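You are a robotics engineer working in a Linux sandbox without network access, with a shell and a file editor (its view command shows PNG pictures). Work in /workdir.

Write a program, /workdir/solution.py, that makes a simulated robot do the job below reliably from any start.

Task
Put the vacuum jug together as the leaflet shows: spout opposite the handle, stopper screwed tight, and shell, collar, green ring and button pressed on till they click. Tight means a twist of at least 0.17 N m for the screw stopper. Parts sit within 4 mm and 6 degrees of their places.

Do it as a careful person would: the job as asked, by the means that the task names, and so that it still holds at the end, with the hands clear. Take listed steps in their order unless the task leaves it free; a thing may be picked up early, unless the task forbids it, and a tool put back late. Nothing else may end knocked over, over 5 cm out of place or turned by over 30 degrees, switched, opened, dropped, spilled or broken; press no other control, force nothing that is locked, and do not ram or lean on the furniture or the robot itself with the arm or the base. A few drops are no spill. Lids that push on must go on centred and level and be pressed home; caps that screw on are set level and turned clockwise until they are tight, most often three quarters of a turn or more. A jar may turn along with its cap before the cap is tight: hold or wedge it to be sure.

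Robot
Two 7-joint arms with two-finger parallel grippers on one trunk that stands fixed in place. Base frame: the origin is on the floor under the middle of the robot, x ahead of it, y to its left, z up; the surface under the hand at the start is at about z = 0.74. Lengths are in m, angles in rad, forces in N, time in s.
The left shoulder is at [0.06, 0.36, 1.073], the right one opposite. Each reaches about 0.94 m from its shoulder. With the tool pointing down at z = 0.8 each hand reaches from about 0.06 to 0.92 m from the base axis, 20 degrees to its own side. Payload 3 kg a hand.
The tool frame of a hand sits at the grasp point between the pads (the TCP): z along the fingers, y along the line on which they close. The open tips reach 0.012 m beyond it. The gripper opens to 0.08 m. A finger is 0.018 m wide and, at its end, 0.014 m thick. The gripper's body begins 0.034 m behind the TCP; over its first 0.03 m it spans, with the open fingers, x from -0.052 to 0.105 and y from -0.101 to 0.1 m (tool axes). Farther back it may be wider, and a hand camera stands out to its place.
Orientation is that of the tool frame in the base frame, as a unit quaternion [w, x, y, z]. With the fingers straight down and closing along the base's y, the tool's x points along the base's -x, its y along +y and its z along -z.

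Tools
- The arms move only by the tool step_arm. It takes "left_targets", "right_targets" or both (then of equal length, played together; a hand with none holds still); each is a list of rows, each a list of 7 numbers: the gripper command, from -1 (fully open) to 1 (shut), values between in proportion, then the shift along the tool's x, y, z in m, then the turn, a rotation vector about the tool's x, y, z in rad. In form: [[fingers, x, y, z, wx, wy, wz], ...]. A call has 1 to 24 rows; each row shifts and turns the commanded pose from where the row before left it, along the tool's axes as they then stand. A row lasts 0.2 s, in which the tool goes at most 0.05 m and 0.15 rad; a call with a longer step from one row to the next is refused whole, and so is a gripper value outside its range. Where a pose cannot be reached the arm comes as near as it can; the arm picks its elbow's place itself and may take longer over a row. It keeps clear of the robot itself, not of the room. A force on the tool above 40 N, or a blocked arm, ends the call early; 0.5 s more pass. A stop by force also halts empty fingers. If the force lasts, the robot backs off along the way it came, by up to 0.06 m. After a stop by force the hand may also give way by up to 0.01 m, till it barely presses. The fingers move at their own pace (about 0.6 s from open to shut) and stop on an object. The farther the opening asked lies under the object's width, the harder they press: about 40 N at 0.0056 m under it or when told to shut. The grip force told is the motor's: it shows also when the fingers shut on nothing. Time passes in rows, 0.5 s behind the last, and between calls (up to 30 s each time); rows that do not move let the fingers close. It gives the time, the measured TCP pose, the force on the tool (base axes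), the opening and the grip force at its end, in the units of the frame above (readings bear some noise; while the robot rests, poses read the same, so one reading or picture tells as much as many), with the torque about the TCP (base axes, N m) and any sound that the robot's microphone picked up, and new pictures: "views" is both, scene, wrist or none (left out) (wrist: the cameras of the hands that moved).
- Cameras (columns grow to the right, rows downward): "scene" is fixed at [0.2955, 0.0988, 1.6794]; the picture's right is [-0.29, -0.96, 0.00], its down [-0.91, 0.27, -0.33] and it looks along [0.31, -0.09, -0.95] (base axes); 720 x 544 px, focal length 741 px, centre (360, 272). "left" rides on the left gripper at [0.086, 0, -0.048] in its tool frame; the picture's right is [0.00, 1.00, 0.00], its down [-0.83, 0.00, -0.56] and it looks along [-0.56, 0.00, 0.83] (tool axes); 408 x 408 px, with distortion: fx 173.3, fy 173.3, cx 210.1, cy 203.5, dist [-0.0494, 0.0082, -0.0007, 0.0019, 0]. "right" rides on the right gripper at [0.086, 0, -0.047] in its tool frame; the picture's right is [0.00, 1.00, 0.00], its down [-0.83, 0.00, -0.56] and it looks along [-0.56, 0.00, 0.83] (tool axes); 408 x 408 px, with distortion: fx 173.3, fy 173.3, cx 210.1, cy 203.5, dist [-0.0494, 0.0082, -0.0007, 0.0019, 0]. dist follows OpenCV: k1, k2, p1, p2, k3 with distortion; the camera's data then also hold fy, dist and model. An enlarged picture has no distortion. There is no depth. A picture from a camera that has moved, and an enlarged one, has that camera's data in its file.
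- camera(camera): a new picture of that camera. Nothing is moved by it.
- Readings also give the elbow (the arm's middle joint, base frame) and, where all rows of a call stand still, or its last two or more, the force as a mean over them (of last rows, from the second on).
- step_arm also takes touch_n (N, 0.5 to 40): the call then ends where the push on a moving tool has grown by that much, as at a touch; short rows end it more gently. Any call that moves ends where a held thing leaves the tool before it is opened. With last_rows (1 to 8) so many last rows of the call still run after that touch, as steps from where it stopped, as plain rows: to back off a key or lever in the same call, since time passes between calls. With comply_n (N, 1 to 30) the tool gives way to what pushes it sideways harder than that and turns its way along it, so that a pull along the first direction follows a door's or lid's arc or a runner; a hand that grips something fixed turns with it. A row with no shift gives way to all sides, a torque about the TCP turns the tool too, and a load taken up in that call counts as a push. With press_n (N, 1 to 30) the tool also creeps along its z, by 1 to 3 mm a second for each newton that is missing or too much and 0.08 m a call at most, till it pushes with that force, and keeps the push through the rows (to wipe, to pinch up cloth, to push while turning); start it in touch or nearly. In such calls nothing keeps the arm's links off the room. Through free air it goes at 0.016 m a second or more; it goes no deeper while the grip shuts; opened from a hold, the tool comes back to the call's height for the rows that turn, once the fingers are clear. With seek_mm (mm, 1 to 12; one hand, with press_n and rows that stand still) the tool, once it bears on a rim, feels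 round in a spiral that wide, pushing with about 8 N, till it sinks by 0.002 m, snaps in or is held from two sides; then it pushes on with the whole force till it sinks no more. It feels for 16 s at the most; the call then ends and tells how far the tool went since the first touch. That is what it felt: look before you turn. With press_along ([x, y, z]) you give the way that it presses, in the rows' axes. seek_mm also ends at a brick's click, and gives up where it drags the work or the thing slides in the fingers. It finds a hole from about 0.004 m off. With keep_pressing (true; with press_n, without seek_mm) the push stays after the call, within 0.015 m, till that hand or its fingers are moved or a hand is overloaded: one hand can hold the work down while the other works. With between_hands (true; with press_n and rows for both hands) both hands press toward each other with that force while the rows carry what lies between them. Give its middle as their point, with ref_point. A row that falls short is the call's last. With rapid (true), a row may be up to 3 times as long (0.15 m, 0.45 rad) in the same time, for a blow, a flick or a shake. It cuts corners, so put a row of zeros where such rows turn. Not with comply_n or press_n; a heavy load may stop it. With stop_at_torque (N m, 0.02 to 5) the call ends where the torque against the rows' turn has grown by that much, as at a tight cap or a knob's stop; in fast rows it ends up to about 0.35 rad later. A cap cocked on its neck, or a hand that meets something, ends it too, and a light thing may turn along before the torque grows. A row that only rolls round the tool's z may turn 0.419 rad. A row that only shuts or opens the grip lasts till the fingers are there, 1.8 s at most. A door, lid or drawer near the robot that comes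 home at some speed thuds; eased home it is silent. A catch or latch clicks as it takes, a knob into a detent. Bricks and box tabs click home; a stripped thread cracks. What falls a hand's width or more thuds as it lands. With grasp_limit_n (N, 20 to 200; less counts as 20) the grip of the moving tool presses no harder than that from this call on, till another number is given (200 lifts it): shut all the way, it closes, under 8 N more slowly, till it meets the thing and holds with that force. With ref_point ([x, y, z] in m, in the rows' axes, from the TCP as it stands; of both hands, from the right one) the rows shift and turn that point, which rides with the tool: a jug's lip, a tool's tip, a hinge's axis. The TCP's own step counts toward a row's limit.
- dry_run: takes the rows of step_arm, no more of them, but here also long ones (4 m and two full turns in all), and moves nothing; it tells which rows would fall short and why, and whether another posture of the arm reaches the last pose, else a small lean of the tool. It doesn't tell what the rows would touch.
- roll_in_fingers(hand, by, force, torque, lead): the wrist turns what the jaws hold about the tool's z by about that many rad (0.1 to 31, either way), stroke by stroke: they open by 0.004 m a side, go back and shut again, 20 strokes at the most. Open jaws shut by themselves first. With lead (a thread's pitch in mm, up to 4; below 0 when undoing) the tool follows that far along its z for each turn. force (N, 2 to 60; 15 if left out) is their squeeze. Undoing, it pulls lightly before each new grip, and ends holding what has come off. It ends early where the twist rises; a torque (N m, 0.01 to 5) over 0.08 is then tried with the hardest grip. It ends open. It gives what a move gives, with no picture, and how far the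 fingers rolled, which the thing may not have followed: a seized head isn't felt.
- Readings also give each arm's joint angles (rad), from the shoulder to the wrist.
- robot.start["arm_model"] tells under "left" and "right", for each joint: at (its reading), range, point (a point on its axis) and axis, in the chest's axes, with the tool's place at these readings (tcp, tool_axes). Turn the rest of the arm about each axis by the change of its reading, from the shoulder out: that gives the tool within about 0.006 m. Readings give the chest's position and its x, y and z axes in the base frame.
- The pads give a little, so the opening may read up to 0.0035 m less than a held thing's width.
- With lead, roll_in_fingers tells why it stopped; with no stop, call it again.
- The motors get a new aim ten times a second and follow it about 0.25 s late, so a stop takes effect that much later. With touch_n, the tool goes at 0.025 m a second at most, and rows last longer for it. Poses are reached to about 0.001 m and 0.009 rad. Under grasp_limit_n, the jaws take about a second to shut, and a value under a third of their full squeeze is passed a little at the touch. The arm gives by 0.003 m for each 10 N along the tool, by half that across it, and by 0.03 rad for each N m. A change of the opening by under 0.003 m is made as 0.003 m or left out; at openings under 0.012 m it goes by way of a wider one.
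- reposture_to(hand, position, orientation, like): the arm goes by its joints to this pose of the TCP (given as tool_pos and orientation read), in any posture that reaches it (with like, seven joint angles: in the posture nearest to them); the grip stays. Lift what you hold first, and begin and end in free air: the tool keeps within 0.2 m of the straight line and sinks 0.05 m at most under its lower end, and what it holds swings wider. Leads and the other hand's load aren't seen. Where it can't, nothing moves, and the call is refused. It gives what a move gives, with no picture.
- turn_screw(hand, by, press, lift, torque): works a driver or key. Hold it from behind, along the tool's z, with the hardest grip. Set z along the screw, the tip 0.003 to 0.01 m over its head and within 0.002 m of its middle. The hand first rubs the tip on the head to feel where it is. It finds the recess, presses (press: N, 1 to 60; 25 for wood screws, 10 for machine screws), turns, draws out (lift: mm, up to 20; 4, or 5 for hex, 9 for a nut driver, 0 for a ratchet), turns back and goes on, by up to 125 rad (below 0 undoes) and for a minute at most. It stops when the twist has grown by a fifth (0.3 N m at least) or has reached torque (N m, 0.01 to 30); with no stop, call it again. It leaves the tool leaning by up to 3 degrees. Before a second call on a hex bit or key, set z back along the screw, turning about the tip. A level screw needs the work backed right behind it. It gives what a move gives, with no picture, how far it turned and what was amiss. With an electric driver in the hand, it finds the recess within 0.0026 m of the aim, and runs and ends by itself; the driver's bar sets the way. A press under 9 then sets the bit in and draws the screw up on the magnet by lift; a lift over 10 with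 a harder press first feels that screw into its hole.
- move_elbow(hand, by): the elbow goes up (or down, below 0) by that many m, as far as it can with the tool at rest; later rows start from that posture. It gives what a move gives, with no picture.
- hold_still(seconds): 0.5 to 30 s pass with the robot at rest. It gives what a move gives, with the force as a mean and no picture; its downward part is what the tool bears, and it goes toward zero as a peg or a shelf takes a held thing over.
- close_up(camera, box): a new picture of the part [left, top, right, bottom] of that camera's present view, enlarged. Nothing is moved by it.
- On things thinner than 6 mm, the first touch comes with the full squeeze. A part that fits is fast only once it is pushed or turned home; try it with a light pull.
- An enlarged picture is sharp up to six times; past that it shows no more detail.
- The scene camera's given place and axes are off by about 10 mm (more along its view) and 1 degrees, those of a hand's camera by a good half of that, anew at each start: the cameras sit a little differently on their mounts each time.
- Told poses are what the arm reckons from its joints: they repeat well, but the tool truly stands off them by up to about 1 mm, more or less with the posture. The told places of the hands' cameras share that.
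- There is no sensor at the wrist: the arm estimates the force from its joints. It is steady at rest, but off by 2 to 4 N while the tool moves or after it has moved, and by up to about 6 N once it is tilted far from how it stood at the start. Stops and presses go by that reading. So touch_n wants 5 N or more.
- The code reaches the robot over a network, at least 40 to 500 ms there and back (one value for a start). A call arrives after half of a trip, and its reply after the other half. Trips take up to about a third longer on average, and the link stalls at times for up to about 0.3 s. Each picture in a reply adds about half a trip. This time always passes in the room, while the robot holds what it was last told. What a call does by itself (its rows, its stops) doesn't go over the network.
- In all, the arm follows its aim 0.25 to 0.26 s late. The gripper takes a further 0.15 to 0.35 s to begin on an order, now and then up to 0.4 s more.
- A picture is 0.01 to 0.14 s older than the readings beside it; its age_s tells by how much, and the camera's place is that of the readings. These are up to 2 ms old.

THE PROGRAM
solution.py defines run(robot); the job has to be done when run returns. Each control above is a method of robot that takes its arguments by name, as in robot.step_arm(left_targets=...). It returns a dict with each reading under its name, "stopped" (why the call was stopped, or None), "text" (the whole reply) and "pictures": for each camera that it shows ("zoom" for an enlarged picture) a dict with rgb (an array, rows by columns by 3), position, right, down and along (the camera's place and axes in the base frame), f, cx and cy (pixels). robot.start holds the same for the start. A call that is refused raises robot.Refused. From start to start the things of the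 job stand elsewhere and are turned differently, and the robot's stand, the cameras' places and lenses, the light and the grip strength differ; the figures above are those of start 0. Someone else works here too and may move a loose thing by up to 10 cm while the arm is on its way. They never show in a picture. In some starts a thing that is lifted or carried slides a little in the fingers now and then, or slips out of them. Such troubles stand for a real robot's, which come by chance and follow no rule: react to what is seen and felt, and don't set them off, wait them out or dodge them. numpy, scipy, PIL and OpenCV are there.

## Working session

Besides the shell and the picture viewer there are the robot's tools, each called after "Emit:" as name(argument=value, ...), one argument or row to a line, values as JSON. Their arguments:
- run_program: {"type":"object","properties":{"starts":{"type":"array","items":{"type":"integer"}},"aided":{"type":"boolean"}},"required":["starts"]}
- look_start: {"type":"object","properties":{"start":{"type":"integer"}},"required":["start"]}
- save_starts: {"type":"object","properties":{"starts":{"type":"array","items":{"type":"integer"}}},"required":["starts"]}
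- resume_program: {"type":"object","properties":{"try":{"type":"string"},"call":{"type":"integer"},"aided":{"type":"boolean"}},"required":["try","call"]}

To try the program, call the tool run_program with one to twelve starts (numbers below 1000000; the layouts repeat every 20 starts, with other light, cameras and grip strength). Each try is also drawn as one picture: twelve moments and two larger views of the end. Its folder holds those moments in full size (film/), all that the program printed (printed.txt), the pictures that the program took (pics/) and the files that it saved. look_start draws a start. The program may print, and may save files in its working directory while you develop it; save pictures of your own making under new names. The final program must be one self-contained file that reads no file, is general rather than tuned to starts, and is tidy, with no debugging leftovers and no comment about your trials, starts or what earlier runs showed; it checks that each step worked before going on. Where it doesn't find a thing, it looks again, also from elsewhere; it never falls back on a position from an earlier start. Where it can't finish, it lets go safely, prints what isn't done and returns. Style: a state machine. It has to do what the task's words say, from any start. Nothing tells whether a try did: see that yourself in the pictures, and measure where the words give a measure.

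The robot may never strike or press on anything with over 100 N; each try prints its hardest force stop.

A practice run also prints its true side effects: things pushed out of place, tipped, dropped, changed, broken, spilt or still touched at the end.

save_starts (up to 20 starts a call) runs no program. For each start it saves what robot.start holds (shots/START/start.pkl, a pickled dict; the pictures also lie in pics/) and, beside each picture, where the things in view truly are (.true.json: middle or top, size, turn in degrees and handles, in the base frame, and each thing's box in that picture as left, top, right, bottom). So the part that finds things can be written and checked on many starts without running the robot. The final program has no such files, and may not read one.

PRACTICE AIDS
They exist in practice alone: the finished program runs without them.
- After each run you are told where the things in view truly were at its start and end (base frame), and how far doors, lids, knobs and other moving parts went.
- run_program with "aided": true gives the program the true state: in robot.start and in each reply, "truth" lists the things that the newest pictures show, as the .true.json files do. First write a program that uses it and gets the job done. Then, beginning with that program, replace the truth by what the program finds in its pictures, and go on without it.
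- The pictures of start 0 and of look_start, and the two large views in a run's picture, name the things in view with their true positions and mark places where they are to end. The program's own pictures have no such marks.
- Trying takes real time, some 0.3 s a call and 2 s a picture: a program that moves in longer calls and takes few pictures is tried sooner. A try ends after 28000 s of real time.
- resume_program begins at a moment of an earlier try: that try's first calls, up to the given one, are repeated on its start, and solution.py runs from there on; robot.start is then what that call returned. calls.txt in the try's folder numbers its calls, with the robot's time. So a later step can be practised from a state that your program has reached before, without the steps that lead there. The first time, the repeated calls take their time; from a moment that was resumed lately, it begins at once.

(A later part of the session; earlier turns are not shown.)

View /tmp/s416.png

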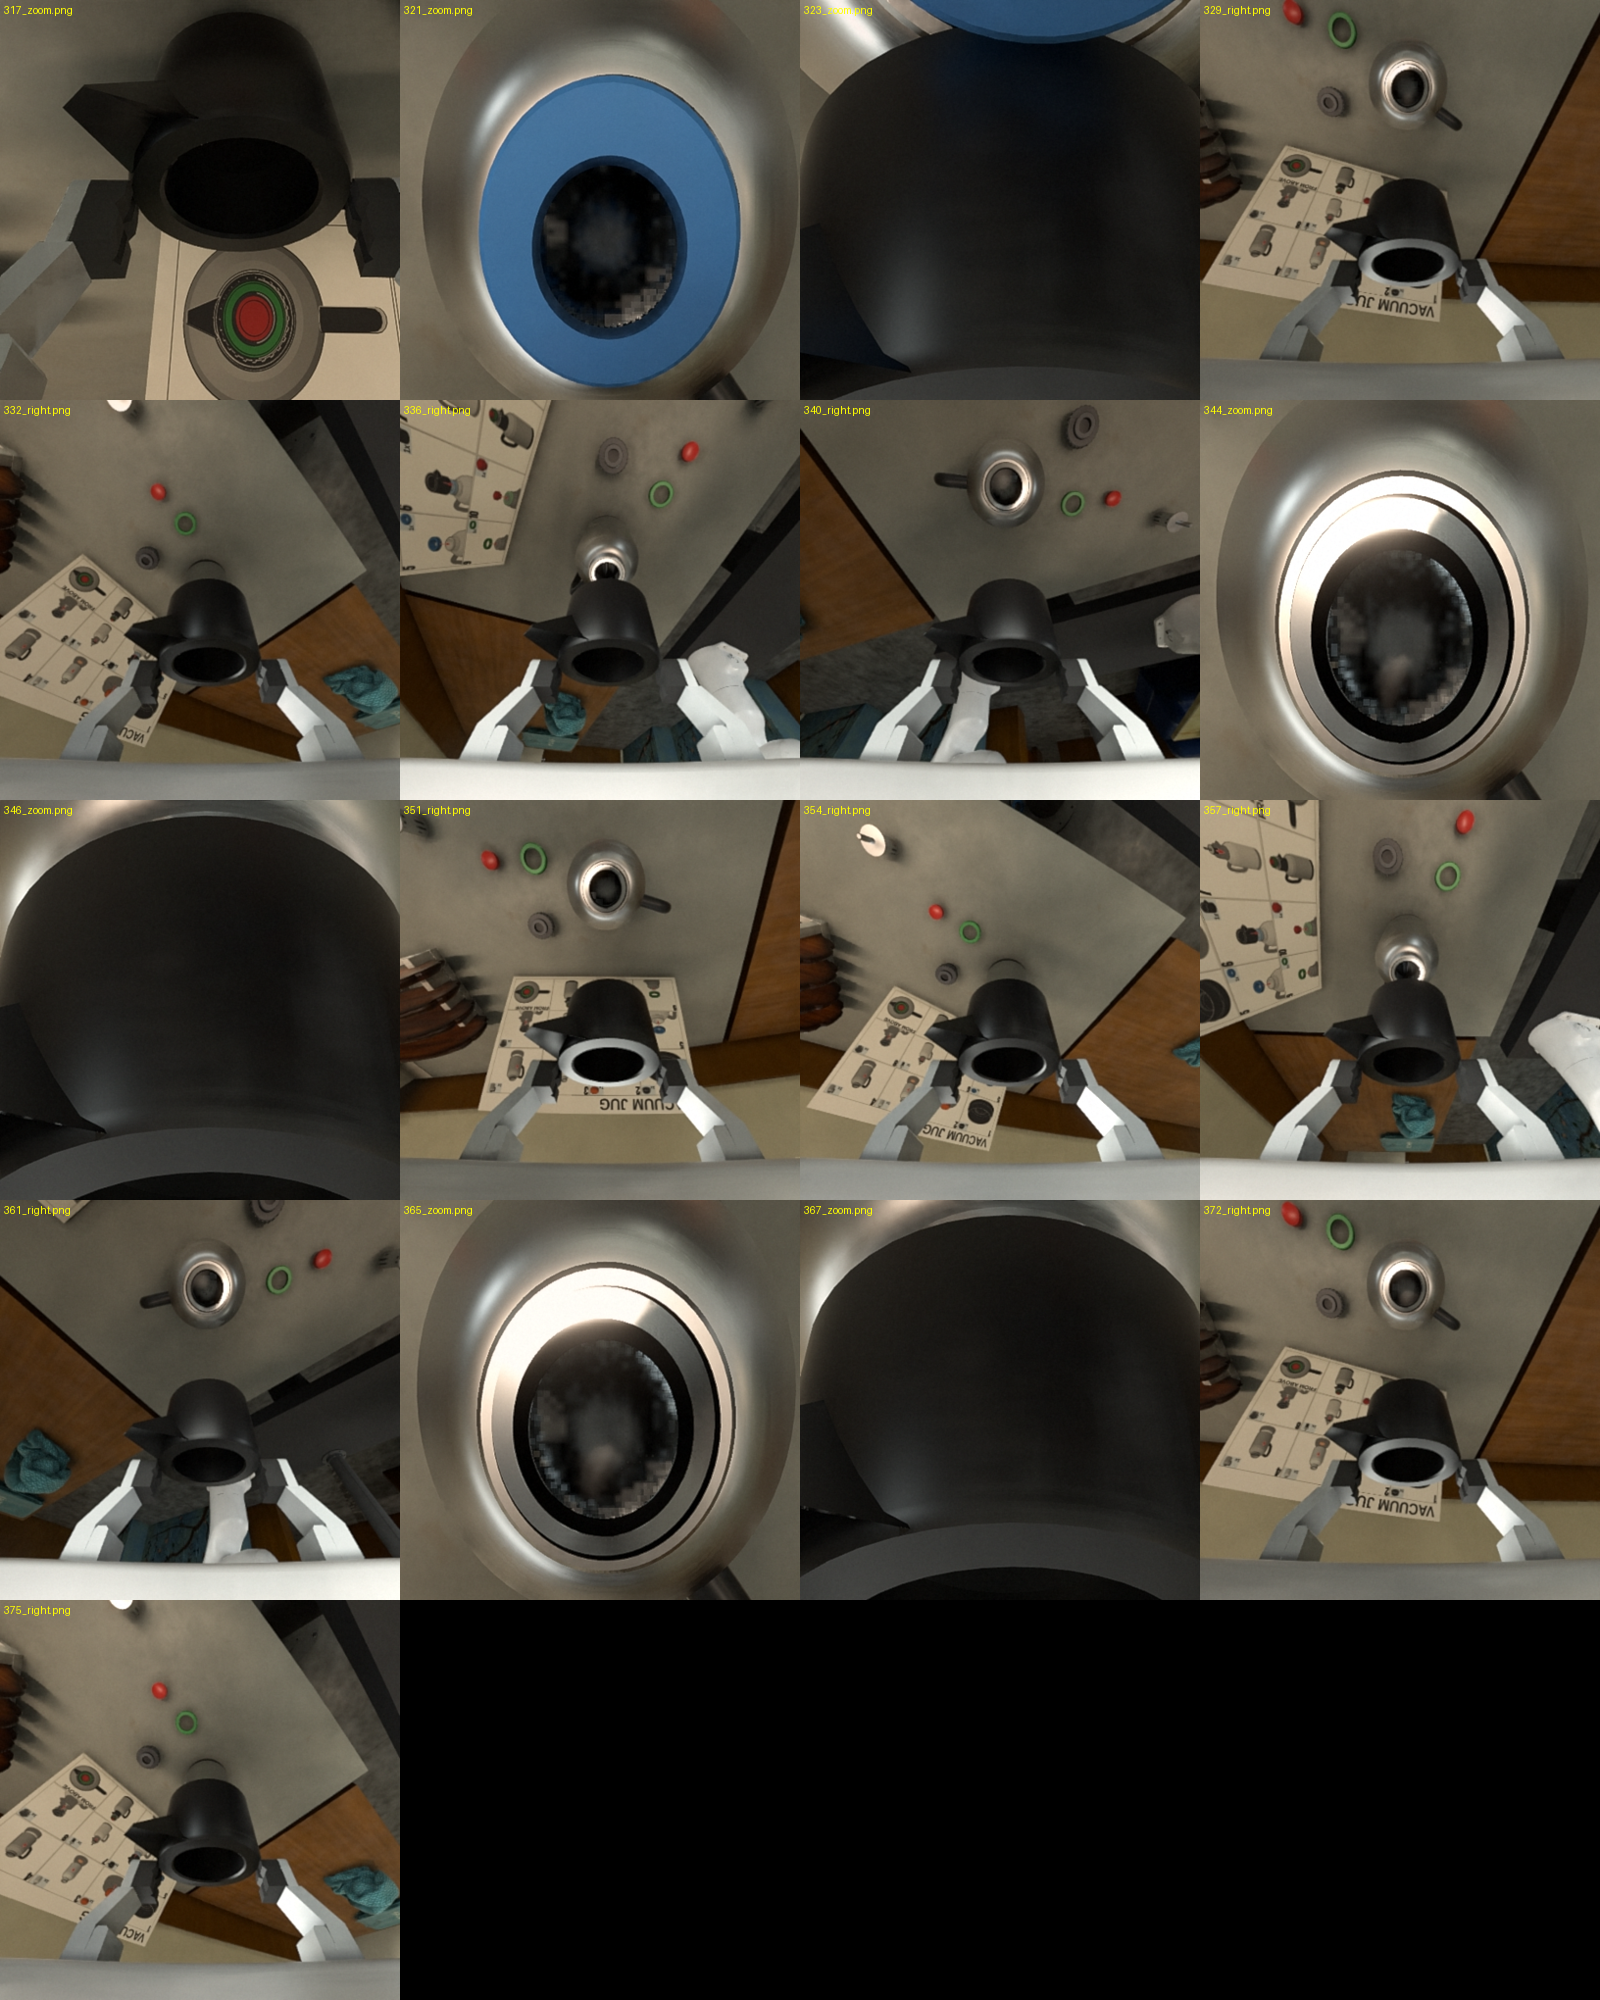

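```bash
cd /workdir && cat src/b_shapes.py && cat src/c_view.py
```

```text
# ---------------------------------------------------------------- the parts

def line(a, b, spacing):
    count = int(np.linalg.norm(b - a) / spacing)
    return a + (np.arange(count)[:, None] + 0.5) / max(count, 1) * (b - a)


def straight(a, b, spacing):
    """Points and tangents of a straight edge."""
    points = line(a, b, spacing)
    return points, np.tile(unit(b - a), (len(points), 1))


def circle(r, z, spacing):
    """Points and tangents of a level circle."""
    around = angles(max(8, int(2 * np.pi * r / spacing)))
    c, s = np.cos(around), np.sin(around)
    return np.c_[r * c, r * s, z + 0 * c], np.c_[-s, c, 0 * c]


class Shape:
    """A solid of revolution, perhaps with a handle or a spout.

    outline: the closed section, anticlockwise in (radius, height).
    rims: the circles of the outline that show as edges.
    bends: smooth circles of it, which show only against the background.
    rods: (from, to, radius) of what stands out from the side; a bare edge has radius 0.
    """
    CELL = 0.25 * MM

    def __init__(self, outline, rims, bends=(), rods=()):
        self.outline = np.array(outline) * MM
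        self.rims = np.array(rims) * MM
        self.bends = [outline.index(bend) for bend in bends]
        self.rods = [(np.array(a) * MM, np.array(b) * MM, r * MM) for a, b, r in rods]
        self.radius, self.height = self.outline.max(0)
        self.span = np.hypot(self.radius, self.height / 2)
        self.middle = self.height / 2 * UP
        solid = np.zeros((int(self.height / self.CELL) + 5, int(self.radius / self.CELL) + 4), np.uint8)
        cv2.fillPoly(solid, [np.round(self.outline / self.CELL + [0, 2]).astype(np.int32)], 1)
        self.solid = cv2.erode(solid, np.ones((3, 3), np.uint8)).astype(bool)
        self.hull = np.vstack([circle(r, z, 6 * MM)[0] for r, z in self.outline])
        skin = [point for a, b in zip(self.outline, self.outline[1:]) if b[1] >= a[1] for point in line(a, b, 12 * MM)]
        self.cloud = np.vstack([self.hull, *(circle(r, z, 7 * MM)[0] for r, z in skin),
                                *(line(a, b, 7 * MM) + r * side for a, b, r in self.rods
                                  for side in np.vstack([np.eye(3), -np.eye(3)]))])
        self.zone, self.body = (-1.0, 1.0), True

    def round_part(self, low=-MM, high=None):
        """The same shape, of which only the round body between two heights counts."""
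        part, high = copy.copy(self), high or self.height + MM
        part.zone, part.middle, part.rods = (low, high), (low + high) / 2 * UP, []
        part.hull = self.hull[(self.hull[:, 2] >= low) & (self.hull[:, 2] <= high)]
        return part

    def rods_alone(self, count=None):
        part = copy.copy(self)
        part.body, part.rods = False, self.rods[:count]
        return part

    @property
    def extent(self):
        return self.cloud if self.rods else self.hull

    def hidden(self, points, eye):
        steps = np.r_[0.6, 1.1, np.arange(1.8, 2 * self.span / MM, 1.3)] * MM
        rays = points[:, None] + unit(eye - points)[:, None] * steps[:, None]
        rows = np.clip(rays[..., 2] / self.CELL + 2.5, 0, self.solid.shape[0] - 1).astype(int)
        cols = np.hypot(rays[..., 0], rays[..., 1]) / self.CELL + 0.5
        return self.solid[rows, np.minimum(cols, self.solid.shape[1] - 1).astype(int)].any(1)

    def body_edges(self, eye, spacing):
        lines = [circle(r, z, spacing) for r, z in self.rims]
        for i in self.bends:
            points, tangents = circle(*self.outline[i], spacing)
            out = np.cross(tangents, UP)
            front = [((dz * out - dr * UP) * (eye - points)).sum(1) > 0
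                     for dr, dz in np.diff(self.outline[i - 1:i + 2], axis=0)]
            lines.append((points[front[0] != front[1]], tangents[front[0] != front[1]]))
        for (r0, z0), (r1, z1) in zip(self.outline, np.roll(self.outline, -1, 0)):
            if z1 - z0 < 4 * MM or r0 == r1 == 0:
                continue
            cosine = (r0 + (r1 - r0) / (z1 - z0) * (eye[2] - z0)) / max(np.hypot(*eye[:2]), 1e-6)
            if abs(cosine) < 0.98:
                for side in (-1, 1):
                    out = heading(bearing(eye) + side * np.arccos(cosine))
                    lines.append(straight(*[r0 * out + z0 * UP, r1 * out + z1 * UP][::side], spacing))
        return lines

    def edges(self, eye, spacing):
        """Points, tangents and edge numbers of what an eye (own frame) sees of the shape."""
        lines = self.body_edges(eye, spacing) if self.body else []
        for a, b, r in self.rods:
            out = r * unit(np.cross(b - a, eye - a))
            lines.append(straight(a + out, b + out, spacing))
            if r:
                lines.append(straight(b - out, a - out, spacing))
        points, tangents = (np.vstack(part) for part in zip(*lines))
        numbers = np.concatenate([np.full(len(edge[0]), i) for i, edge in enumerate(lines)])
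        seen = (points[:, 2] >= self.zone[0]) & (points[:, 2] <= self.zone[1])
        seen[seen] = ~self.hidden(points[seen], eye)
        return points[seen], tangents[seen], numbers[seen]


HANDLE = [(-53, 0, 128), (-81, 0, 127), (-90, 0, 118), (-93, 0, 85), (-87, 0, 47), (-77, 0, 39), (-53, 0, 36)]
SPOUT = [(27.5, -12.6, 46.8), (50.2, -4.0, 47.8), (50.2, 4.0, 47.8), (27.5, 12.6, 46.8)]

SHAPES = {
    "foot": Shape(
        [(0, 0), (52.5, 0), (52.5, 17), (48, 17), (48, 32.8), (47.1, 34), (45.7, 34), (45.7, 5),
         (25.6, 5), (25.6, 11), (23.3, 11), (22.3, 10), (22.3, 5), (0, 5)],
        [(52.5, 0), (52.5, 17), (47.1, 34), (45.7, 34), (25.6, 11), (23.3, 11), (22.3, 5)]),
    "cushion": Shape(
        [(0, 0), (20.8, 0), (21.6, 1), (21.6, 15), (20.8, 16), (0, 16)],
        [(21.6, 1), (20.8, 16)], [(21.6, 15)]),
    "liner": Shape(
        [(0, 0), (39, 0), (43, 5), (43, 111), (40, 120), (33, 131), (22, 142), (22, 164), (18, 164),
         (18, 140), (40, 112), (40, 6), (0, 6)],
        [(43, 5), (22, 142), (22, 164), (18, 164)], [(43, 111), (40, 120), (33, 131)]),
    "shell": Shape(
        [(52.5, 0), (52.5, 126), (45, 143), (26, 154), (26, 167), (25, 168), (22.8, 168),
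         (22.8, 151), (42, 140), (48.5, 125), (48.5, 0)],
        [(52.5, 0), (48.5, 0), (26, 167), (25, 168), (22.8, 168)],
        [(52.5, 126), (45, 143)], [(a, b, 7.5) for a, b in zip(HANDLE, HANDLE[1:])]),
    "seal": Shape(
        [(14.5, 0), (17.3, 0), (17.3, 6), (24.6, 6), (24.6, 13), (23.7, 14), (14.5, 14)],
        [(14.5, 0), (17.3, 0), (24.6, 6), (24.6, 13), (23.7, 14), (14.5, 14)]),
    "collar": Shape(
        [(26.6, 0), (30, 0), (30, 45.5), (28.7, 47), (21.4, 47), (20.2, 45.9), (20.2, 25), (26.6, 25)],
        [(26.6, 0), (30, 0), (28.7, 47), (21.4, 47), (20.2, 45.9), (20.2, 25)],
        [(30, 45.5)], [(a, b, 0) for a, b in zip(SPOUT, SPOUT[1:])]),
    "basket": Shape(
        [(0, 0), (11.5, 0), (14, 3), (14, 50), (19.25, 50), (19.25, 53), (4, 53), (4, 81.5), (2.8, 83), (0, 83)],
        [(14, 3), (19.25, 50), (19.25, 53), (2.8, 83)]),
    "stopper": Shape(
        [(7, 0), (18, 0), (19.2, 1.5), (19.2, 18.5), (25.2, 18.5), (25.2, 35), (24, 36), (16, 36),
         (16, 43), (15.1, 44), (9.55, 44), (9.55, 34), (0, 34), (0, 20), (7, 20)],
        [(19.2, 1.5), (25.2, 18.5), (24, 36), (16, 36), (16, 43), (15.1, 44), (9.55, 44)]),
    "ring": Shape(
        [(16.5, 0), (23.5, 0), (23.5, 9.5), (22.1, 11), (16.5, 11)],
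        [(23.5, 0), (16.5, 0), (23.5, 9.5), (22.1, 11), (16.5, 11)]),
    "button": Shape(
        [(0, 0), (8, 0), (9, 1.2), (9, 9.2), (14, 9.2), (14, 19), (8, 21), (0, 21.6)],
        [(9, 1.2), (14, 9.2), (14, 19)]),
}

# What is measured of a part from close by: while it is loose, and once it is in the jug.
CLOSE = {name: shape.round_part({"liner": 0.145, "shell": 0.155}.get(name, -MM)) for name, shape in SHAPES.items()}
FITTED = {**CLOSE, **{name: SHAPES[name].round_part(low) for name, low in
                      [("cushion", 0.008), ("seal", 0.005), ("basket", 0.052), ("stopper", 0.03), ("ring", 0.005)]}}
POINTERS = {"shell": SHAPES["shell"].rods_alone(1), "collar": SHAPES["collar"].rods_alone()}
SKIRT = SHAPES["shell"].round_part(high=0.05)
SEAL_BORE = SHAPES["seal"].round_part()
SEAL_BORE.rims = np.array([(14.5, 14), (14.5, 0)]) * MM

LEAFLET_CORNERS = [(0, -210, 0), (0, 210, 0), (134, 210, 265), (134, -210, 265)]
LEAFLET = Shape([(0, 0), (1, 0), (1, 1), (0, 1)], [],
                rods=[(LEAFLET_CORNERS[i - 1], LEAFLET_CORNERS[i], 0) for i in range(4)])
LEAFLET.hull = np.array(LEAFLET_CORNERS + [(193, -210, 0), (193, 210, 0)]) * MM
LEAFLET.cloud = np.vstack([line(point, point + [0, 0.42, 0], 0.012) for point in line(*LEAFLET.hull[[0, 3]], 0.012)])


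def top(name, pose):
    return pose.place(SHAPES[name].height * UP)


def summit(name, pose):
    """The higher end of a part's axis."""
    return max(pose.p, top(name, pose), key=lambda point: point[2])


def gap_under(name, pose):
    return pose.place(SHAPES[name].hull)[:, 2].min() - TABLE_Z


def on_table(name, pose):
    return pose.raised(-gap_under(name, pose))

# ---------------------------------------------------------------- pictures

def box_corners(xs, ys, zs):
    return np.array(list(itertools.product(xs, ys, zs)))


class View:
    """A picture of a hand camera. Its pose follows the camera's calibration."""
    BINS = 8

    def __init__(self, picture, camera, opening):
        self.camera = camera
        axes = np.column_stack([picture["right"], picture["down"], picture["along"]])
        self.told = Pose(picture["position"], Rotation.from_matrix(axes).as_matrix())
        self.f = picture["f"]
        self.centre = np.array([picture["cx"], picture["cy"]])
        self.dist = np.array(picture.get("dist", np.zeros(5)))
        self.tone = cv2.GaussianBlur(np.sqrt(picture["rgb"].astype(np.float32) + 6), (0, 0), 0.8)
        self.faint = 0.06 + 2.0 * float(np.percentile(np.linalg.norm(self.slopes()[0], axis=2), 40))
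        self.maps = {}
        self.clear = np.ones(self.tone.shape[:2], np.uint8)
        self.clear[[0, 1, -2, -1], :] = self.clear[:, [0, 1, -2, -1]] = 0
        self.hide_gripper(opening)

    @property
    def pose(self):
        return self.told @ self.camera.fix

    @property
    def tool(self):
        return self.told @ self.camera.mount.inverse()

    def slopes(self):
        return cv2.Sobel(self.tone, -1, 1, 0) / 8, cv2.Sobel(self.tone, -1, 0, 1) / 8

    def project(self, points, pose=None):
        v = (pose or self.pose).local(points)
        xy = v[..., :2] / np.maximum(v[..., 2:], 1e-3)
        if self.dist.any():
            k1, k2, p1, p2, _ = self.dist
            x, y = xy[..., 0], xy[..., 1]
            r2 = np.minimum(x * x + y * y, 4.0)
            gain = 1 + r2 * (k1 + k2 * r2) + 2 * (p1 * y + p2 * x)
            xy = np.stack([x * gain + p2 * r2, y * gain + p1 * r2], -1)
        return xy * self.f + self.centre

    def pixel_size(self, point):
        return max(self.pose.local(point)[2], 0.01) / self.f

    def index(self, pixels):
        """Row and column of each pixel; what lies outside falls on the masked border."""
        rows, cols = self.clear.shape
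        return (np.clip(pixels[..., 1] + 0.5, 0, rows - 1).astype(np.int32),
                np.clip(pixels[..., 0] + 0.5, 0, cols - 1).astype(np.int32))

    def hide(self, points):
        """Leaves out of all matching what the convex body with these points covers."""
        pixels = np.clip(self.project(points), -4000, 4000).astype(np.int32)
        hull = cv2.convexHull(pixels)
        cv2.fillConvexPoly(self.clear, hull, 0)
        cv2.polylines(self.clear, [hull], True, 0, 5)

    def hide_gripper(self, opening):
        tool, half = self.tool, opening / 2
        for side in (-1, 1):
            tip = box_corners([-0.0095, 0.0095], [half, half + 0.016], [-0.008, 0.0125])
            root = box_corners([-0.011, 0.011], [half + 0.008, half + 0.028], [-0.036])
            self.hide(tool.place(tip * [1, side, 1]))
            self.hide(tool.place(np.vstack([tip[::2], root]) * [1, side, 1]))
        self.hide(tool.place(box_corners([-0.02, 0.022], [-0.1, 0.1], [-0.033, -0.06])))

    def colours(self, points):
        """Hue (degrees), saturation and value at these points, and which of them are in view."""
        at = self.index(self.project(points))
        return cv2.cvtColor(self.tone[at][None] ** 2 / 261, cv2.COLOR_RGB2HSV)[0], self.clear[at] > 0

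    def edge_map(self, slack):
        """How plainly an edge of each direction passes within slack pixels of each pixel."""
        slack = int(round(slack))
        if slack not in self.maps:
            right, down = self.slopes()
            across = [np.linalg.norm(float(np.cos(a)) * down - float(np.sin(a)) * right, axis=2)
                      for a in angles(self.BINS) / 2]
            disc = cv2.getStructuringElement(cv2.MORPH_ELLIPSE, (2 * (slack // 2) + 1,) * 2)
            layers = []
            for k, strength in enumerate(across):
                excess = np.maximum(strength - across[(k + self.BINS // 2) % self.BINS] - 0.3 * self.faint, 0)
                layer = cv2.dilate(excess / (excess + 1.5 * self.faint), disc)
                layers.append((255 * cv2.GaussianBlur(layer, (0, 0), 0.3 + 0.4 * slack)).astype(np.uint8))
            self.maps[slack] = np.array(layers)
        return self.maps[slack]

    def edges_of(self, shape, pose, pixels_apart):
        """The shape's edges in the base frame, with their pixels and directions in the picture."""
        spacing = max(pixels_apart * self.pixel_size(pose.place(shape.middle)), 0.8 * MM)
        points, tangents, numbers = shape.edges(pose.local(self.pose.p), spacing)
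        pixels = self.project(pose.place(points))
        along = unit(self.project(pose.place(points + 0.1 * MM * tangents)) - pixels)
        return pose.place(points), pixels, along, numbers

    def agreement(self, shape, pose, shifts, step, pixels_apart):
        """For each shift of the shape: how well its edges show, and how much of it is in view."""
        points, _, along, _ = self.edges_of(shape, pose, pixels_apart)
        bins = np.round(np.arctan2(along[:, 1], along[:, 0]) * self.BINS / np.pi).astype(int) % self.BINS
        pixels = [self.project(points + some[:, None]) for some in np.array_split(shifts, len(shifts) // 500 + 1)]
        rows, cols = self.index(np.concatenate(pixels))
        clear = self.clear[rows, cols]
        shown = self.edge_map(step / self.pixel_size(pose.place(shape.middle)))[bins, rows, cols]
        count = clear.sum(1)
        return (shown * clear).sum(1) / 255 / np.maximum(count, 1), count / max(len(points), 1)

    def nearest_edges(self, pixels, along, reach):
        """Distance to the likeliest edge across each model point, and how plain that edge is."""
        normals = along[:, ::-1] * [1, -1]
        offsets = np.arange(-2 * reach - 2, 2 * reach + 2.1, 0.5)
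        band = 0
        for slide in (-2, 0, 2):
            at = (pixels + slide * along)[:, None] + offsets[:, None] * normals[:, None]
            band = band + cv2.remap(self.tone, at.astype(np.float32), None, cv2.INTER_CUBIC,
                                    borderMode=cv2.BORDER_REPLICATE) / 3
        slope = np.linalg.norm(np.gradient(band, 0.5, axis=1), axis=2)
        left, mid, right = slope[:, :-2], slope[:, 1:-1], slope[:, 2:]
        plain = mid / (mid + self.faint) * ((mid >= left) & (mid > right) & (mid > 0.5 * self.faint))
        best = (plain ** 2 * np.exp(-0.5 * (offsets[1:-1] / reach) ** 2)).argmax(1)
        at = np.arange(len(best)), best
        bend = np.minimum(left[at] - 2 * mid[at] + right[at], -1e-9)
        return normals, offsets[1:-1][best] + 0.25 * np.clip((left[at] - right[at]) / bend, -2, 2), plain[at]


def grid(step, reach):
    counts = np.round(np.asarray(reach) / step).astype(int)
    return np.stack(np.meshgrid(*(np.arange(-n, n + 1) for n in counts), indexing="ij"), -1).reshape(-1, 3) * step


def agreement(views, shape, pose, shifts, step, pixels_apart):
    """Agreement over several views; a shape that is hardly in view counts for little."""
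    total, weight = 0, 0.1 * len(views)
    for view in views:
        shown, share = view.agreement(shape, pose, shifts, step, pixels_apart)
        total, weight = total + shown * share, weight + share
    return total / weight


def best_match(views, shape, poses, shifts, step, pixels_apart=6):
    scores = [agreement(views, shape, pose, shifts, step, pixels_apart) for pose in poses]
    i, j = np.unravel_index(np.argmax(scores), (len(poses), len(shifts)))
    return Pose(poses[i].p + shifts[j], poses[i].R), scores[i][j]


def home_in(views, shape, pose, reach, axes=np.eye(3)):
    """Shifts the shape, by up to reach along each of the axes, to where its edges show best."""
    finest = 2 * min(view.pixel_size(pose.place(shape.middle)) for view in views)
    step = max(max(reach) / 8, finest)
    while True:
        pose, _ = best_match(views, shape, [pose], grid(step, reach) @ axes.T, step, 14)
        if step < 1.5 * finest:
            return pose
        reach, step = np.minimum(2 * step, reach), step / 2


def fit(views, shape, start, doubt, frame=None):
    """Fits the shape's edges to the views and tells what share of them is really there.

    doubt: how far the pose may be from the start, along and about the axes of the frame.
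    Every edge may lie a little wider or narrower than the model has it.
    """
    frame = frame or Pose(start.p)
    pose, twist = start, np.zeros(6)
    for reach in (3.0, 2.0, 1.5, 1.2):
        slopes, gaps, plain, groups, slop = [], [], [], [], []
        for view in views:
            points, pixels, along, numbers = view.edges_of(shape, pose, 5)
            keep = view.clear[view.index(pixels)] > 0
            if keep.sum() < 10:
                continue
            points, pixels, along = points[keep], pixels[keep], along[keep]
            normals, gap, strength = view.nearest_edges(pixels, along, reach)
            moves = [*frame.R.T, *(np.cross(axis, points - frame.p) for axis in frame.R.T)]
            slopes.append(np.array([((view.project(points + 1e-5 * move) - pixels) * normals).sum(1) / 1e-5
                                    for move in moves]).T)
            gaps.append(gap)
            plain.append(strength)
            _, group = np.unique(numbers[keep], return_inverse=True)
            groups.append(group + len(slop))
            slop += [0.2 + 0.05 * MM / view.pixel_size(pose.place(shape.middle))] * (group.max() + 1)
        if not gaps:
            return start, 0.0
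        gaps, plain = np.concatenate(gaps), np.concatenate(plain)
        design = np.hstack([np.vstack(slopes), np.eye(len(slop))[np.concatenate(groups)]])
        ridge = 1 / np.maximum(np.r_[doubt, slop], 1e-6) ** 2
        left = gaps
        for scale in (reach, reach / 2, 0.6, 0.6):
            weight = plain ** 2 / (1 + (left / scale) ** 2) ** 2 / 0.6 ** 2
            change = np.linalg.solve(design.T @ (design * weight[:, None]) + np.diag(ridge),
                                     design.T @ (weight * gaps) - ridge * np.r_[twist, np.zeros(len(slop))])
            left = gaps - design @ change
        twist += change[:6]
        pose = frame @ Pose(twist[:3], turn(twist[3:])) @ frame.inverse() @ start
    return pose, float(np.mean((plain > 0.45) * np.exp(-(left / 0.9) ** 2)))


def doubt(level, height, tilt=0.0, spin=0.0):
    return np.array([level, level, height, tilt, tilt, spin])


def turned_to_fit(views, shape, pose, reach):
    """An upright shell or collar, turned by up to reach to where its handle or spout shows."""
    rods, step = shape.rods_alone(), max(reach / 30, 0.015)
    poses = [pose.turned(by) for by in np.arange(-reach, reach, step)]
    pose, _ = best_match(views, rods, poses, np.zeros((1, 3)), 0.03 * step, 3)
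    return fit(views, rods, pose, doubt(0, 0, 0, step), pose)


def calibrate(camera, views, foot):
    """Corrects the camera's place on the hand so that all its views show the foot in one place.

    Returns that place and the number of views that agree on it.
    """
    shape = SHAPES["foot"]
    for reach, tilt in ((0.028, 0.015), (0.006, 0.004), (0.001, 0.001)):
        found = [fit([view], shape, home_in([view], shape, foot, [reach] * 3), doubt(reach, reach, tilt))
                 for view in views]
        rays = np.array([view.pose.local(pose.place(shape.middle)) for view, (pose, _) in zip(views, found)])
        weights = np.array([quality for _, quality in found]) ** 2 / (0.1 * MM + reach / 30)

        def misses(x):
            fix, middle = Pose(x[:3], turn(x[3:6])), [x[6], x[7], TABLE_Z + shape.middle[2]]
            miss = np.array([(view.told @ fix).local(middle) for view in views]) - rays
            return miss - 0.9 * (miss * unit(rays)).sum(1, keepdims=True) * unit(rays)

        x = least_squares(lambda x: np.r_[x[:6] / 0.012, (misses(x) * weights[:, None]).ravel()],
                          np.r_[camera.fix.p, turn_of(camera.fix.R), foot.p[:2]], x_scale=MM, loss="soft_l1").x
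        camera.fix, foot = Pose(x[:3], turn(x[3:6])), upright([x[6], x[7], TABLE_Z])
    return foot, sum(quality > 0.45 and np.linalg.norm(miss) < MM for (_, quality), miss in zip(found, misses(x)))
```

```bash
cd /workdir && cat src/e_room.py src/g_plan.py
```

```text
# ---------------------------------------------------------------- keeping clear

HAND_BOXES = [([-0.053, -0.102, -0.16], [0.053, 0.102, -0.034]), ([0.0, -0.035, -0.12], [0.106, 0.035, -0.033])]
WRIST_RADIUS = 0.065
PLATE_OFFSET = 0.08
CAMERA_OFFSET = 0.086
AMPLE = 0.03


def distance_to_segment(points, a, b):
    share = np.clip((points - a) @ (b - a) / ((b - a) @ (b - a)), 0, 1)
    return np.linalg.norm(points - a - share[:, None] * (b - a), axis=1).min()


def clearance(arm, tool, opening, obstacles, load=None, stray=0.0):
    """The least gap between the arm at this pose and the obstacles (points); none if it touches the table.

    load: the points of a held part, in the tool's frame. stray: how far the forearm may be off its course.
    """
    boxes = HAND_BOXES + [([-0.01, -opening / 2 - 0.017, -0.012], [0.01, opening / 2 + 0.017, 0.012]),
                          ([-0.011, -opening / 2 - 0.028, -0.034], [0.011, opening / 2 + 0.028, -0.012])]
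    if load is not None:
        boxes.append((load.min(0), load.max(0)))
    low, high = np.array(boxes).transpose(1, 0, 2)
    middles, halves = (low + high) / 2, (high - low) / 2
    if (tool.place(middles[:2])[:, 2] - halves[:2] @ np.abs(tool.R[2])).min() < TABLE_Z + 2 * MM:
        return 0.0
    gap, local = AMPLE, tool.local(obstacles)
    local = local[np.all((local > low.min(0) - AMPLE) & (local < high.max(0) + AMPLE), axis=1)]
    if len(local):
        gap = min(gap, np.linalg.norm(np.maximum(np.abs(local[:, None] - middles) - halves, 0), axis=2).min())
    elbow, wrist, _ = arm.posture(tool)
    root = tool.p - arm.HAND * tool.axis
    plate = wrist + arm.sign * PLATE_OFFSET * unit(np.cross(wrist - arm.shoulder, UP))
    tall = obstacles[obstacles[:, 2] > min(root[2], wrist[2]) - WRIST_RADIUS - stray - AMPLE]
    if len(tall):
        links = [(root, wrist), (wrist, elbow), (plate, (plate + elbow) / 2)]
        gap = min(gap, *(distance_to_segment(tall, a, b) - WRIST_RADIUS - stray for a, b in links))
    return float(gap)


def descent_clearance(arm, tool, opening, obstacles, load=None):
    """The least gap on the way down to this pose; below zero if it is out of reach."""
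    if not (arm.reaches(tool) and arm.reaches(tool.raised(np.clip(1.1 - tool.p[2], 0, 0.1)))):
        return -1.0
    gap = AMPLE
    for lift in (0.0, 0.03, 0.07, 0.12, 0.18):
        if gap > 0:
            gap = min(gap, clearance(arm, tool.raised(lift), opening, obstacles, load))
    return gap


def roomiest(arm, tools, opening, obstacles, load, enough):
    """The handiest of these tool poses that has enough room, else the one with the most; and its gap.

    Poses come first from which the camera can be brought over the same spot.
    """
    def awkwardness(tool):
        overhead = Pose(tool.p - CAMERA_OFFSET * tool.R[:, 0] + 0.05 * UP, tool.R)
        return abs(arm.posture(tool)[2] + 0.3) + 10 * (not arm.reaches(overhead))

    best, best_gap = None, 0.0
    for tool in sorted(tools, key=awkwardness):
        gap = descent_clearance(arm, tool, opening, obstacles, load)
        if gap > best_gap:
            best, best_gap = tool, gap
        if gap >= enough:
            break
    return best, best_gap


def vantage(arm, point, yaw, obstacles, back, height):
    """A free tool pose that has the camera so far behind a point and at least so high over it, or None."""
    R = tool_down(point, yaw).R
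    for lift in np.arange(height, max(height + 0.1, 0.42), 0.02):
        tool = Pose(point - back * heading(yaw) + lift * UP - R @ arm.camera.mount.p, R)
        if descent_clearance(arm, tool, arm.spread, obstacles, arm.load) > 0.015:
            return tool
    return None


def route(arm, goal, obstacles):
    """The lowest way up and across to over the goal that keeps well clear of everything."""
    best, best_gap, load = None, 0.0, arm.load
    stray = min(0.2 * apart(arm.pose.p, goal.p), 0.04)
    for height in np.arange(min(arm.pose.p[2], goal.p[2]), 1.3, 0.03):
        first, last = (pose.raised(max(height - pose.p[2], 0)) for pose in (arm.pose, goal))
        across = arm.sweep(first, last)
        if not all(arm.reaches(pose, strictly=False) for pose in across):
            continue
        gap = min(clearance(arm, pose, arm.spread, obstacles, load, stray) for pose in [first, *across])
        if load is not None:
            gap = min(gap, *(pose.place(load)[:, 2].min() - TABLE_Z for pose in [first, *across]))
        if gap > best_gap + 0.002:
            best, best_gap = [first, *across], gap
        if best_gap >= 0.018:
            break
    if best is None:
        arm.barred.append(goal)
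        raise Trouble(f"there is no free way for the {arm.side} arm")
    return best

# ---------------------------------------------------------------- planning

# The leaflet's steps in their order.
#   onto:    the part of the jug that this one is aimed at
#   seat:    the height of its base in the finished jug
#   rest:    how far above the seat the hand stops before it presses, screws or lets go
#   entry:   how far above the seat it first meets the jug
#   grasp:   the height of the tool's centre over its base while it is held
#   side:    how far beside its axis that is; the seal is fitted by its wall, so that it stays round
#   width:   its width there
#   squeeze: the grip's force (N)
#   pusher:  for a part that clicks, the opening at which the fingertips bear on it from above
Step = namedtuple("Step", "onto seat rest entry grasp side width squeeze pusher")
STEPS = {
    "cushion": Step("foot", 0.005, 0.0, 0.006, 0.019, 0.0, 0.0432, 20, None),
    "liner": Step("foot", 0.021, 0.0, 0.013, 0.157, 0.0, 0.044, 40, None),
    "shell": Step("liner", 0.016, 0.001, 0.018, 0.1675, 0.0, 0.052, 200, 0.056),
    "seal": Step("liner", 0.179, 0.0, 0.006, 0.0185, 0.018, 0.0132, 20, None),
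    "collar": Step("seal", 0.170, 0.001, 0.023, 0.036, 0.0, 0.06, 200, 0.04),
    "basket": Step("collar", 0.143, 0.0045, 0.075, 0.086, 0.0, 0.008, 20, None),
    "stopper": Step("collar", 0.198, 0.006, 0.028, 0.034, 0.0, 0.0512, 200, None),
    "ring": Step("stopper", 0.234, 0.001, 0.008, 0.0145, 0.0, 0.047, 200, 0.03),
    "button": Step("ring", 0.233, 0.001, 0.009, 0.0245, 0.0, 0.028, 200, 0.0),
}
JUG_BODIES = ("foot", "liner", "shell")
LEANS = (0.0, -0.2, -0.33, -0.42, -0.48, -0.6, -0.7)
TIGHT, SAFE, ROOMY = 0.002, 0.007, 0.016
PAD = 0.006
WIDEST_IN_FOOT = 0.052
ARMS_REACH = 0.75
ON_JUG = 0.028

# One arm takes a part, holds it so (its pose in the tool's frame) and brings it to the target:
#   FIT:   to its seat in the jug
#   ASIDE: upright to a free spot
#   SHIFT: still lying to a spot where it can be swung upright
#   DRAG:  along the table to where it can be picked up
#   HAUL:  with the whole jug under it, away from a part that lies too close
Move = namedtuple("Move", "kind name arm hold target gap")
FIT, ASIDE, SHIFT, DRAG, HAUL = "fit", "aside", "shift", "drag", "haul"


def seat_height(name):
    return STEPS[name].seat if name in STEPS else 0.0


def grasp_height(name, pose):
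    if pose.stance == STANDING:
        return STEPS[name].grasp
    return TIPPED[name][min(TIPPED[name], key=lambda tilt: abs(tilt - pose.tilt))]


def grasp_width(kind, name):
    """The seal is held across its middle when it is only moved, since its bore may cling to a finger."""
    return 2 * SHAPES[name].radius if STEPS[name].side and kind != FIT else STEPS[name].width


def approach_opening(kind, name, pose):
    snug = name == "cushion" or STEPS[name].side and kind == FIT
    return grasp_width(kind, name) + (0.018 if pose.stance == LYING else 0.009 if snug else 0.012)


def slanted(hold):
    return abs(hold.axis[2]) < 0.99


def grasps(kind, name, pose, lean):
    """The tool poses at which a part can be gripped. One that is to be swung upright is taken at a slant."""
    cloud, point = pose.place(SHAPES[name].cloud), pose.place(grasp_height(name, pose) * UP)
    floor = cloud[:, 2].min()
    if pose.stance == LYING:
        drawn_back = Pose([0, 0, -PAD * (name not in JUG_BODIES)])
        tools = [tool_down(point, bearing(pose.axis) + (side < 0) * np.pi, side * share * pose.tilt) @ drawn_back
                 for share in ((0.0, 0.2, -0.2) if kind == SHIFT else (0.51, 0.35, 0.67)) for side in (1, -1)]
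        tools = [pose.turned(roll) @ pose.inverse() @ tool for roll in {lean, -lean} for tool in tools]
    else:
        yaws, side = angles(36), STEPS[name].side * (kind == FIT)
        if name == "collar" and pose.stance == UPSIDE_DOWN:
            yaws = pose.yaw + np.outer([1.57, 1.22, 1.92], [1, -1]).ravel()
        elif name == "collar":
            yaws = pose.yaw + np.add.outer([0, -0.35, 0.35, -0.7, 0.7], [np.pi, 0]).ravel()
        elif name == "shell":
            yaws = pose.yaw + np.outer([1.57, 2.0, 1.1, 2.5, 3.0], [1, -1]).ravel()
        point[2] = max(point[2] - PAD, floor + 2.5 * MM + PAD * np.cos(lean) + 0.009 * np.sin(abs(lean)))
        askew = Pose(point, turn_between(UP, pose.axis * np.sign(pose.axis[2])))
        tools = [askew @ tool_down(np.zeros(3), yaw, lean) @ Pose([0, y, -PAD]) for yaw in yaws for y in {side, -side}]
    tips = box_corners([-0.009, 0.009], np.array([-1, 1]) * (approach_opening(kind, name, pose) / 2 + 0.014), [0.012])
    return [tool for tool in tools
            if ((cloud - tool.p) @ tool.axis).min() > -0.032 and tool.place(tips)[:, 2].min() > floor + MM]


def pins(name, pose):
    """The tool poses at which the fingertips can pin a part to the table and drag it, and their opening."""
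    if name in JUG_BODIES and pose.stance == LYING:
        radius = SHAPES[name].radius
        return [tool_down(pose.place(0.06 * UP) + (0.66 * radius + 0.012) * UP, bearing(pose.axis) + flip, lean)
                for lean in (0.0, 0.15, -0.15, 0.3, -0.3) for flip in (0, np.pi)], 1.52 * radius
    if name == "collar" and pose.stance != LYING:
        return [tool_down(summit(name, pose) + 0.012 * UP, yaw) for yaw in angles(36)], STEPS[name].pusher
    return [], 0.0


def eased(name, target, hold, by):
    """A pose on the table, tipped by so much that the hand which holds the part leans less."""
    way = unit(np.cross((target @ hold.inverse()).axis, -UP))
    return on_table(name, Pose(target.p, turn(by * way) @ target.R)) if by else target


def any_way_round(pose):
    return [Pose(pose.p, turn_z(yaw) @ pose.R) for yaw in angles(18)]


class World:
    """What stands where, and which move comes next. A part that is held or lost has no pose."""

    def __init__(self, arms):
        self.arms = arms
        self.parts = {}
        self.fitted = ["foot"]
        self.fixtures = np.zeros((0, 3))
        self.table = None
        self.margin = SAFE

    @property
    def to_do(self):
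        return [name for name in STEPS if name not in self.fitted]

    @property
    def pressed_on(self):
        return [name for name in self.fitted[1:] if STEPS[name].pusher is not None]

    def obstacles(self, *without):
        return np.vstack([self.fixtures, *(pose.place(SHAPES[name].cloud)
                                           for name, pose in self.parts.items() if name not in without)])

    def place_jug(self, point, yaw=None):
        """Notes where the jug's axis is, and perhaps where its spout points."""
        yaw = self.parts.get("shell", Pose()).yaw if yaw is None else yaw
        for name in self.fitted:
            self.parts[name] = upright([point[0], point[1], TABLE_Z + seat_height(name)], yaw)

    def spout_yaw(self):
        """Where the spout is to point. The handle is kept away from what is still to be picked up."""
        if "shell" in self.fitted:
            return self.parts["shell"].yaw
        around = cKDTree(self.obstacles("foot", "cushion", "liner", "shell")[:, :2])
        return max(angles(24), key=lambda yaw: around.query((self.parts["foot"].p - 0.1 * heading(yaw))[:2])[0])

    def seats(self, name):
        point = self.parts["foot"].p + STEPS[name].seat * UP
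        return [upright(point, self.spout_yaw())] if SHAPES[name].rods else any_way_round(Pose(point))

    def spots(self, name, carriers):
        """Free places on the table to which one of these arms can bring a part, the best first."""
        shape, jug = SHAPES[name], self.parts["foot"].p
        origin = self.parts[name].place(shape.middle) if name in self.parts else jug
        spots = self.table.cells[::4, ::4][self.table.room[::4, ::4] > shape.radius + 0.05]

        def distance(point):
            return np.hypot(*(spots - point).T[:2])

        def in_reach(arms):
            return np.any([distance(arm.shoulder) < ARMS_REACH for arm in arms], 0)

        free = cKDTree(self.obstacles(name)[:, :2]).query(spots[:, :2])[0] - shape.radius
        merit = np.minimum(free, 0.1) + np.minimum(distance(jug) - shape.radius, 0.17)
        fitters = [arm for arm in self.arms if apart(arm.shoulder, jug) < ARMS_REACH]
        merit += 0.1 * (in_reach(fitters) - distance(jug) - distance(origin))
        usable = (free > 0.03) & in_reach(carriers)
        spots = spots[usable][np.argsort(-merit[usable])]
        for _ in range(12):
            if len(spots):
                yield spots[0]
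                spots = spots[distance(spots[0]) > 0.07]

    def destinations(self, move, arm):
        """Where a held part may be set down, the planned place first: the kind of move, targets and least gap."""
        planned = move.kind != FIT and move.target is not None
        if move.kind == FIT:
            yield FIT, self.seats(move.name), 0.0
        if planned:
            yield move.kind, [move.target], SAFE
        for spot in itertools.chain([move.target.p] if planned else [], self.spots(move.name, [arm])):
            yield ASIDE, any_way_round(Pose(spot).at_height(TABLE_Z)), TIGHT
            if move.kind == SHIFT:
                yield SHIFT, any_way_round(Pose(spot, move.target.R).at_height(move.target.p[2])), TIGHT

    def placing(self, kind, name, arm, hold, targets, enough):
        """The move that sets a held part at the best of the targets. A squat part may be let go a little tipped."""
        obstacles, load = self.obstacles(name, *self.fitted * (kind in (FIT, HAUL))), hold.place(SHAPES[name].cloud)
        opening = (arm.width if arm.part == name else grasp_width(kind, name)) + 0.008
        for by in (0.0, 0.15, 0.3, 0.45) if kind == ASIDE and slanted(hold) and SHAPES[name].height < 0.05 else (0.0,):
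            tools = [eased(name, target, hold, by) @ hold.inverse() for target in targets]
            tool, gap = roomiest(arm, tools, opening, obstacles, load, enough)
            if tool:
                break
        return Move(kind, name, arm, hold, tool and tool @ hold, gap)

    def picks(self, kind, name, lean, enough):
        """The ways (arm, hold, gap) to pick a part up, those of the nearer arm first.

        Beside a cushion that lies off centre in the foot, the fingers find room only across that offset.
        """
        pose = self.parts[name]
        offset = (pose.p - self.parts["foot"].p) * [1, 1, 0]
        on_jug = bool(np.linalg.norm(offset) < ON_JUG)
        obstacles, tools = self.obstacles(name, *self.fitted * on_jug), grasps(kind, name, pose, lean)
        if on_jug and name == "cushion":
            across = sorted(tools, key=lambda tool: abs(tool.R[:, 1] @ offset))[:4]
            tools = [Pose(-0.3 * offset) @ tool for tool in across]
        for arm in sorted(self.arms, key=lambda arm: apart(arm.shoulder, pose.p)):
            for choice in [[tool] for tool in tools] if SHAPES[name].rods or pose.stance == LYING else [tools]:
                tool, gap = roomiest(arm, choice, approach_opening(kind, name, pose), obstacles, None, enough)
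                if gap >= self.margin:
                    yield arm, tool.inverse() @ pose, gap

    def transfer(self, kind, name, picks, targets, enough):
        """The roomiest move from one of the picks to one of the targets, or None."""
        best = None
        for arm, hold, gap in picks:
            if best is None or gap > best.gap:
                move = self.placing(kind, name, arm, hold, targets, min(gap, enough))
                if move.gap >= self.margin and (best is None or move.gap > best.gap):
                    best = move._replace(gap=min(gap, move.gap))
            if best and best.gap >= enough:
                break
        return best

    def lifts(self, kind, name):
        """The ways to pick a part up only to set it down again; the hand leans if it must."""
        return next(filter(None, (list(self.picks(kind, name, lean, ROOMY)) for lean in LEANS)), [])

    def relocations(self, name):
        """The moves that leave a part standing at a free spot. If it is upside down, the other hand sets it there."""
        lifts = self.lifts(ASIDE, name)
        for spot in self.spots(name, {arm for arm, _, _ in lifts}) if lifts else ():
            if self.parts[name].stance == UPSIDE_DOWN:
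                arm, hold, gap = max(lifts, key=lambda lift: min(lift[2], ROOMY))
                move = Move(ASIDE, name, arm, hold, upright(spot), gap)
            else:
                move = self.transfer(ASIDE, name, lifts, any_way_round(Pose(spot)), ROOMY)
            if move:
                yield move

    def shifts(self, name):
        """The moves that lay a lying part where there is room to swing it upright."""
        pose = self.parts[name]
        lifts = self.lifts(SHIFT, name) if pose.stance == LYING else []
        for spot in self.spots(name, {arm for arm, _, _ in lifts}) if lifts else ():
            targets = [target for target in any_way_round(Pose(spot, pose.R).at_height(pose.p[2]))
                       if any(gap >= ROOMY for _, _, gap in self.after(name, target).picks(ASIDE, name, 0.0, ROOMY))]
            move = self.transfer(SHIFT, name, lifts, targets, ROOMY)
            if move:
                yield move

    def slides_freely(self, points, stages, obstacles):
        """Whether these points pass the obstacles and stay on the table while they go through the stages."""
        swept = np.vstack([stage.place(points) for stage in stages])
        around = cKDTree(obstacles[:, :2])
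        nearest = min(around.query(points[:, :2])[0].min(), 0.012)
        edge = min(self.table.margin(points).min(), 0.02) - 0.01
        clear = np.isinf(around.query(swept[:, :2], distance_upper_bound=nearest)[0]).all()
        return clear and self.table.margin(swept).min() > edge

    def drags(self, name):
        """The moves that slide and turn a part on the table till it can be picked up, even if it lags behind."""
        pose, obstacles = self.parts[name], self.obstacles(name)
        tools, opening = pins(name, pose)
        starts = [(arm, tool) for tool in tools for arm in self.arms
                  if descent_clearance(arm, tool, opening, obstacles) >= self.margin]
        slides = [np.zeros(3), *(0.07 * heading(way) for way in angles(8))]
        for spin, slide in itertools.product((0.0, 0.7, -0.7, 1.1, -1.1, 1.5, -1.5) * bool(starts), slides):
            pivot = Pose(tools[0].p)
            stages = [Pose(pivot.p + share * slide, turn_z(share * spin)) @ pivot.inverse() for share in (0.35, 0.7, 1)]
            if not self.slides_freely(pose.place(SHAPES[name].cloud[::3]), stages, obstacles):
                continue
            if not all(any(self.after(name, stage @ pose).picks(ASIDE, name, 0.0, SAFE)) for stage in stages[1:]):
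                continue
            for arm, tool in starts:
                if all(descent_clearance(arm, stage @ tool, opening, obstacles) >= self.margin for stage in stages):
                    yield Move(DRAG, name, arm, tool.inverse() @ pose, stages[-1] @ pose, self.margin)
                    break

    def hauls(self, hindered):
        """The moves that take the jug away from a part, once the shell holds it together."""
        for name in [name for name in ("shell", "collar", "stopper") if name in self.fitted][-1:]:
            pose, lifts = self.parts[name], list(self.picks(HAUL, name, 0.0, ROOMY))
            jug = np.vstack([self.parts[part].place(SHAPES[part].cloud[::3]) for part in ("foot", "shell")])
            for swing in (0.0, 0.5, -0.5, 1.0, -1.0, 1.4, -1.4):
                slide = 0.1 * heading(bearing(pose.p - self.parts[hindered].p) + swing)
                stages = [Pose(share * slide) for share in (0.25, 0.5, 0.75, 1)]
                if self.slides_freely(jug, stages, self.obstacles(*self.fitted)):
                    move = self.transfer(HAUL, name, lifts, [Pose(slide) @ pose], ROOMY)
                    if move:
                        yield move

    def advance(self, name, enough):
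        """The move that fits a part, or that stands it up so that it can be fitted; else None."""
        if self.parts[name].stance == STANDING:
            return self.transfer(FIT, name, self.picks(FIT, name, 0.0, enough), self.seats(name), enough)
        moves = itertools.islice(self.relocations(name), 4)
        return next((move for move in moves if self.after(name, move.target).advance(name, self.margin)), None)

    def after(self, name, pose, fitted=False):
        world = copy.copy(self)
        world.parts, world.fitted = {**self.parts, name: pose}, self.fitted + [name] * fitted
        if name in self.fitted:
            world.place_jug(pose.p)
        return world

    def hindrances(self):
        """The steps to come that lack room: 1 if the part can be set aside now, 2 if it can be moved at all, else 3."""
        world, found = self, {}
        for name in self.to_do:
            if not world.advance(name, self.margin):
                otherwise = itertools.chain(self.shifts(name), self.drags(name))
                found[name] = 1 if self.lifts(ASIDE, name) else 2 if any(otherwise) else 3
            world = world.after(name, world.seats(name)[0], True)
        return found

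    def remedy(self, movable):
        """A move that makes room for the steps to come, or None."""
        hindrances = self.hindrances()
        for hindered in hindrances:
            def distance(name):
                return min(apart(self.parts[name].place(SHAPES[name].middle), self.parts[other].p)
                           + 0.05 * (other == "foot") for other in (hindered, "foot"))

            nearest = sorted(movable, key=lambda name: (name != hindered, distance(name)))[:4]
            last_resorts = self.shifts(hindered), self.drags(hindered), self.hauls(hindered)
            for moves in (*map(self.relocations, nearest), *last_resorts):
                for move in itertools.islice(moves, 3):
                    if sum(self.after(move.name, move.target).hindrances().values()) < sum(hindrances.values()):
                        return move
        return None

    def next_move(self):
        for margin in (SAFE, TIGHT):
            self.margin = margin
            move = self.advance(self.to_do[0], ROOMY)
            move = self.remedy(self.to_do[1:] if move else self.to_do) or move
            if move:
                return move
        raise Trouble(f"there is no room to get at the {self.to_do[0]}")
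```

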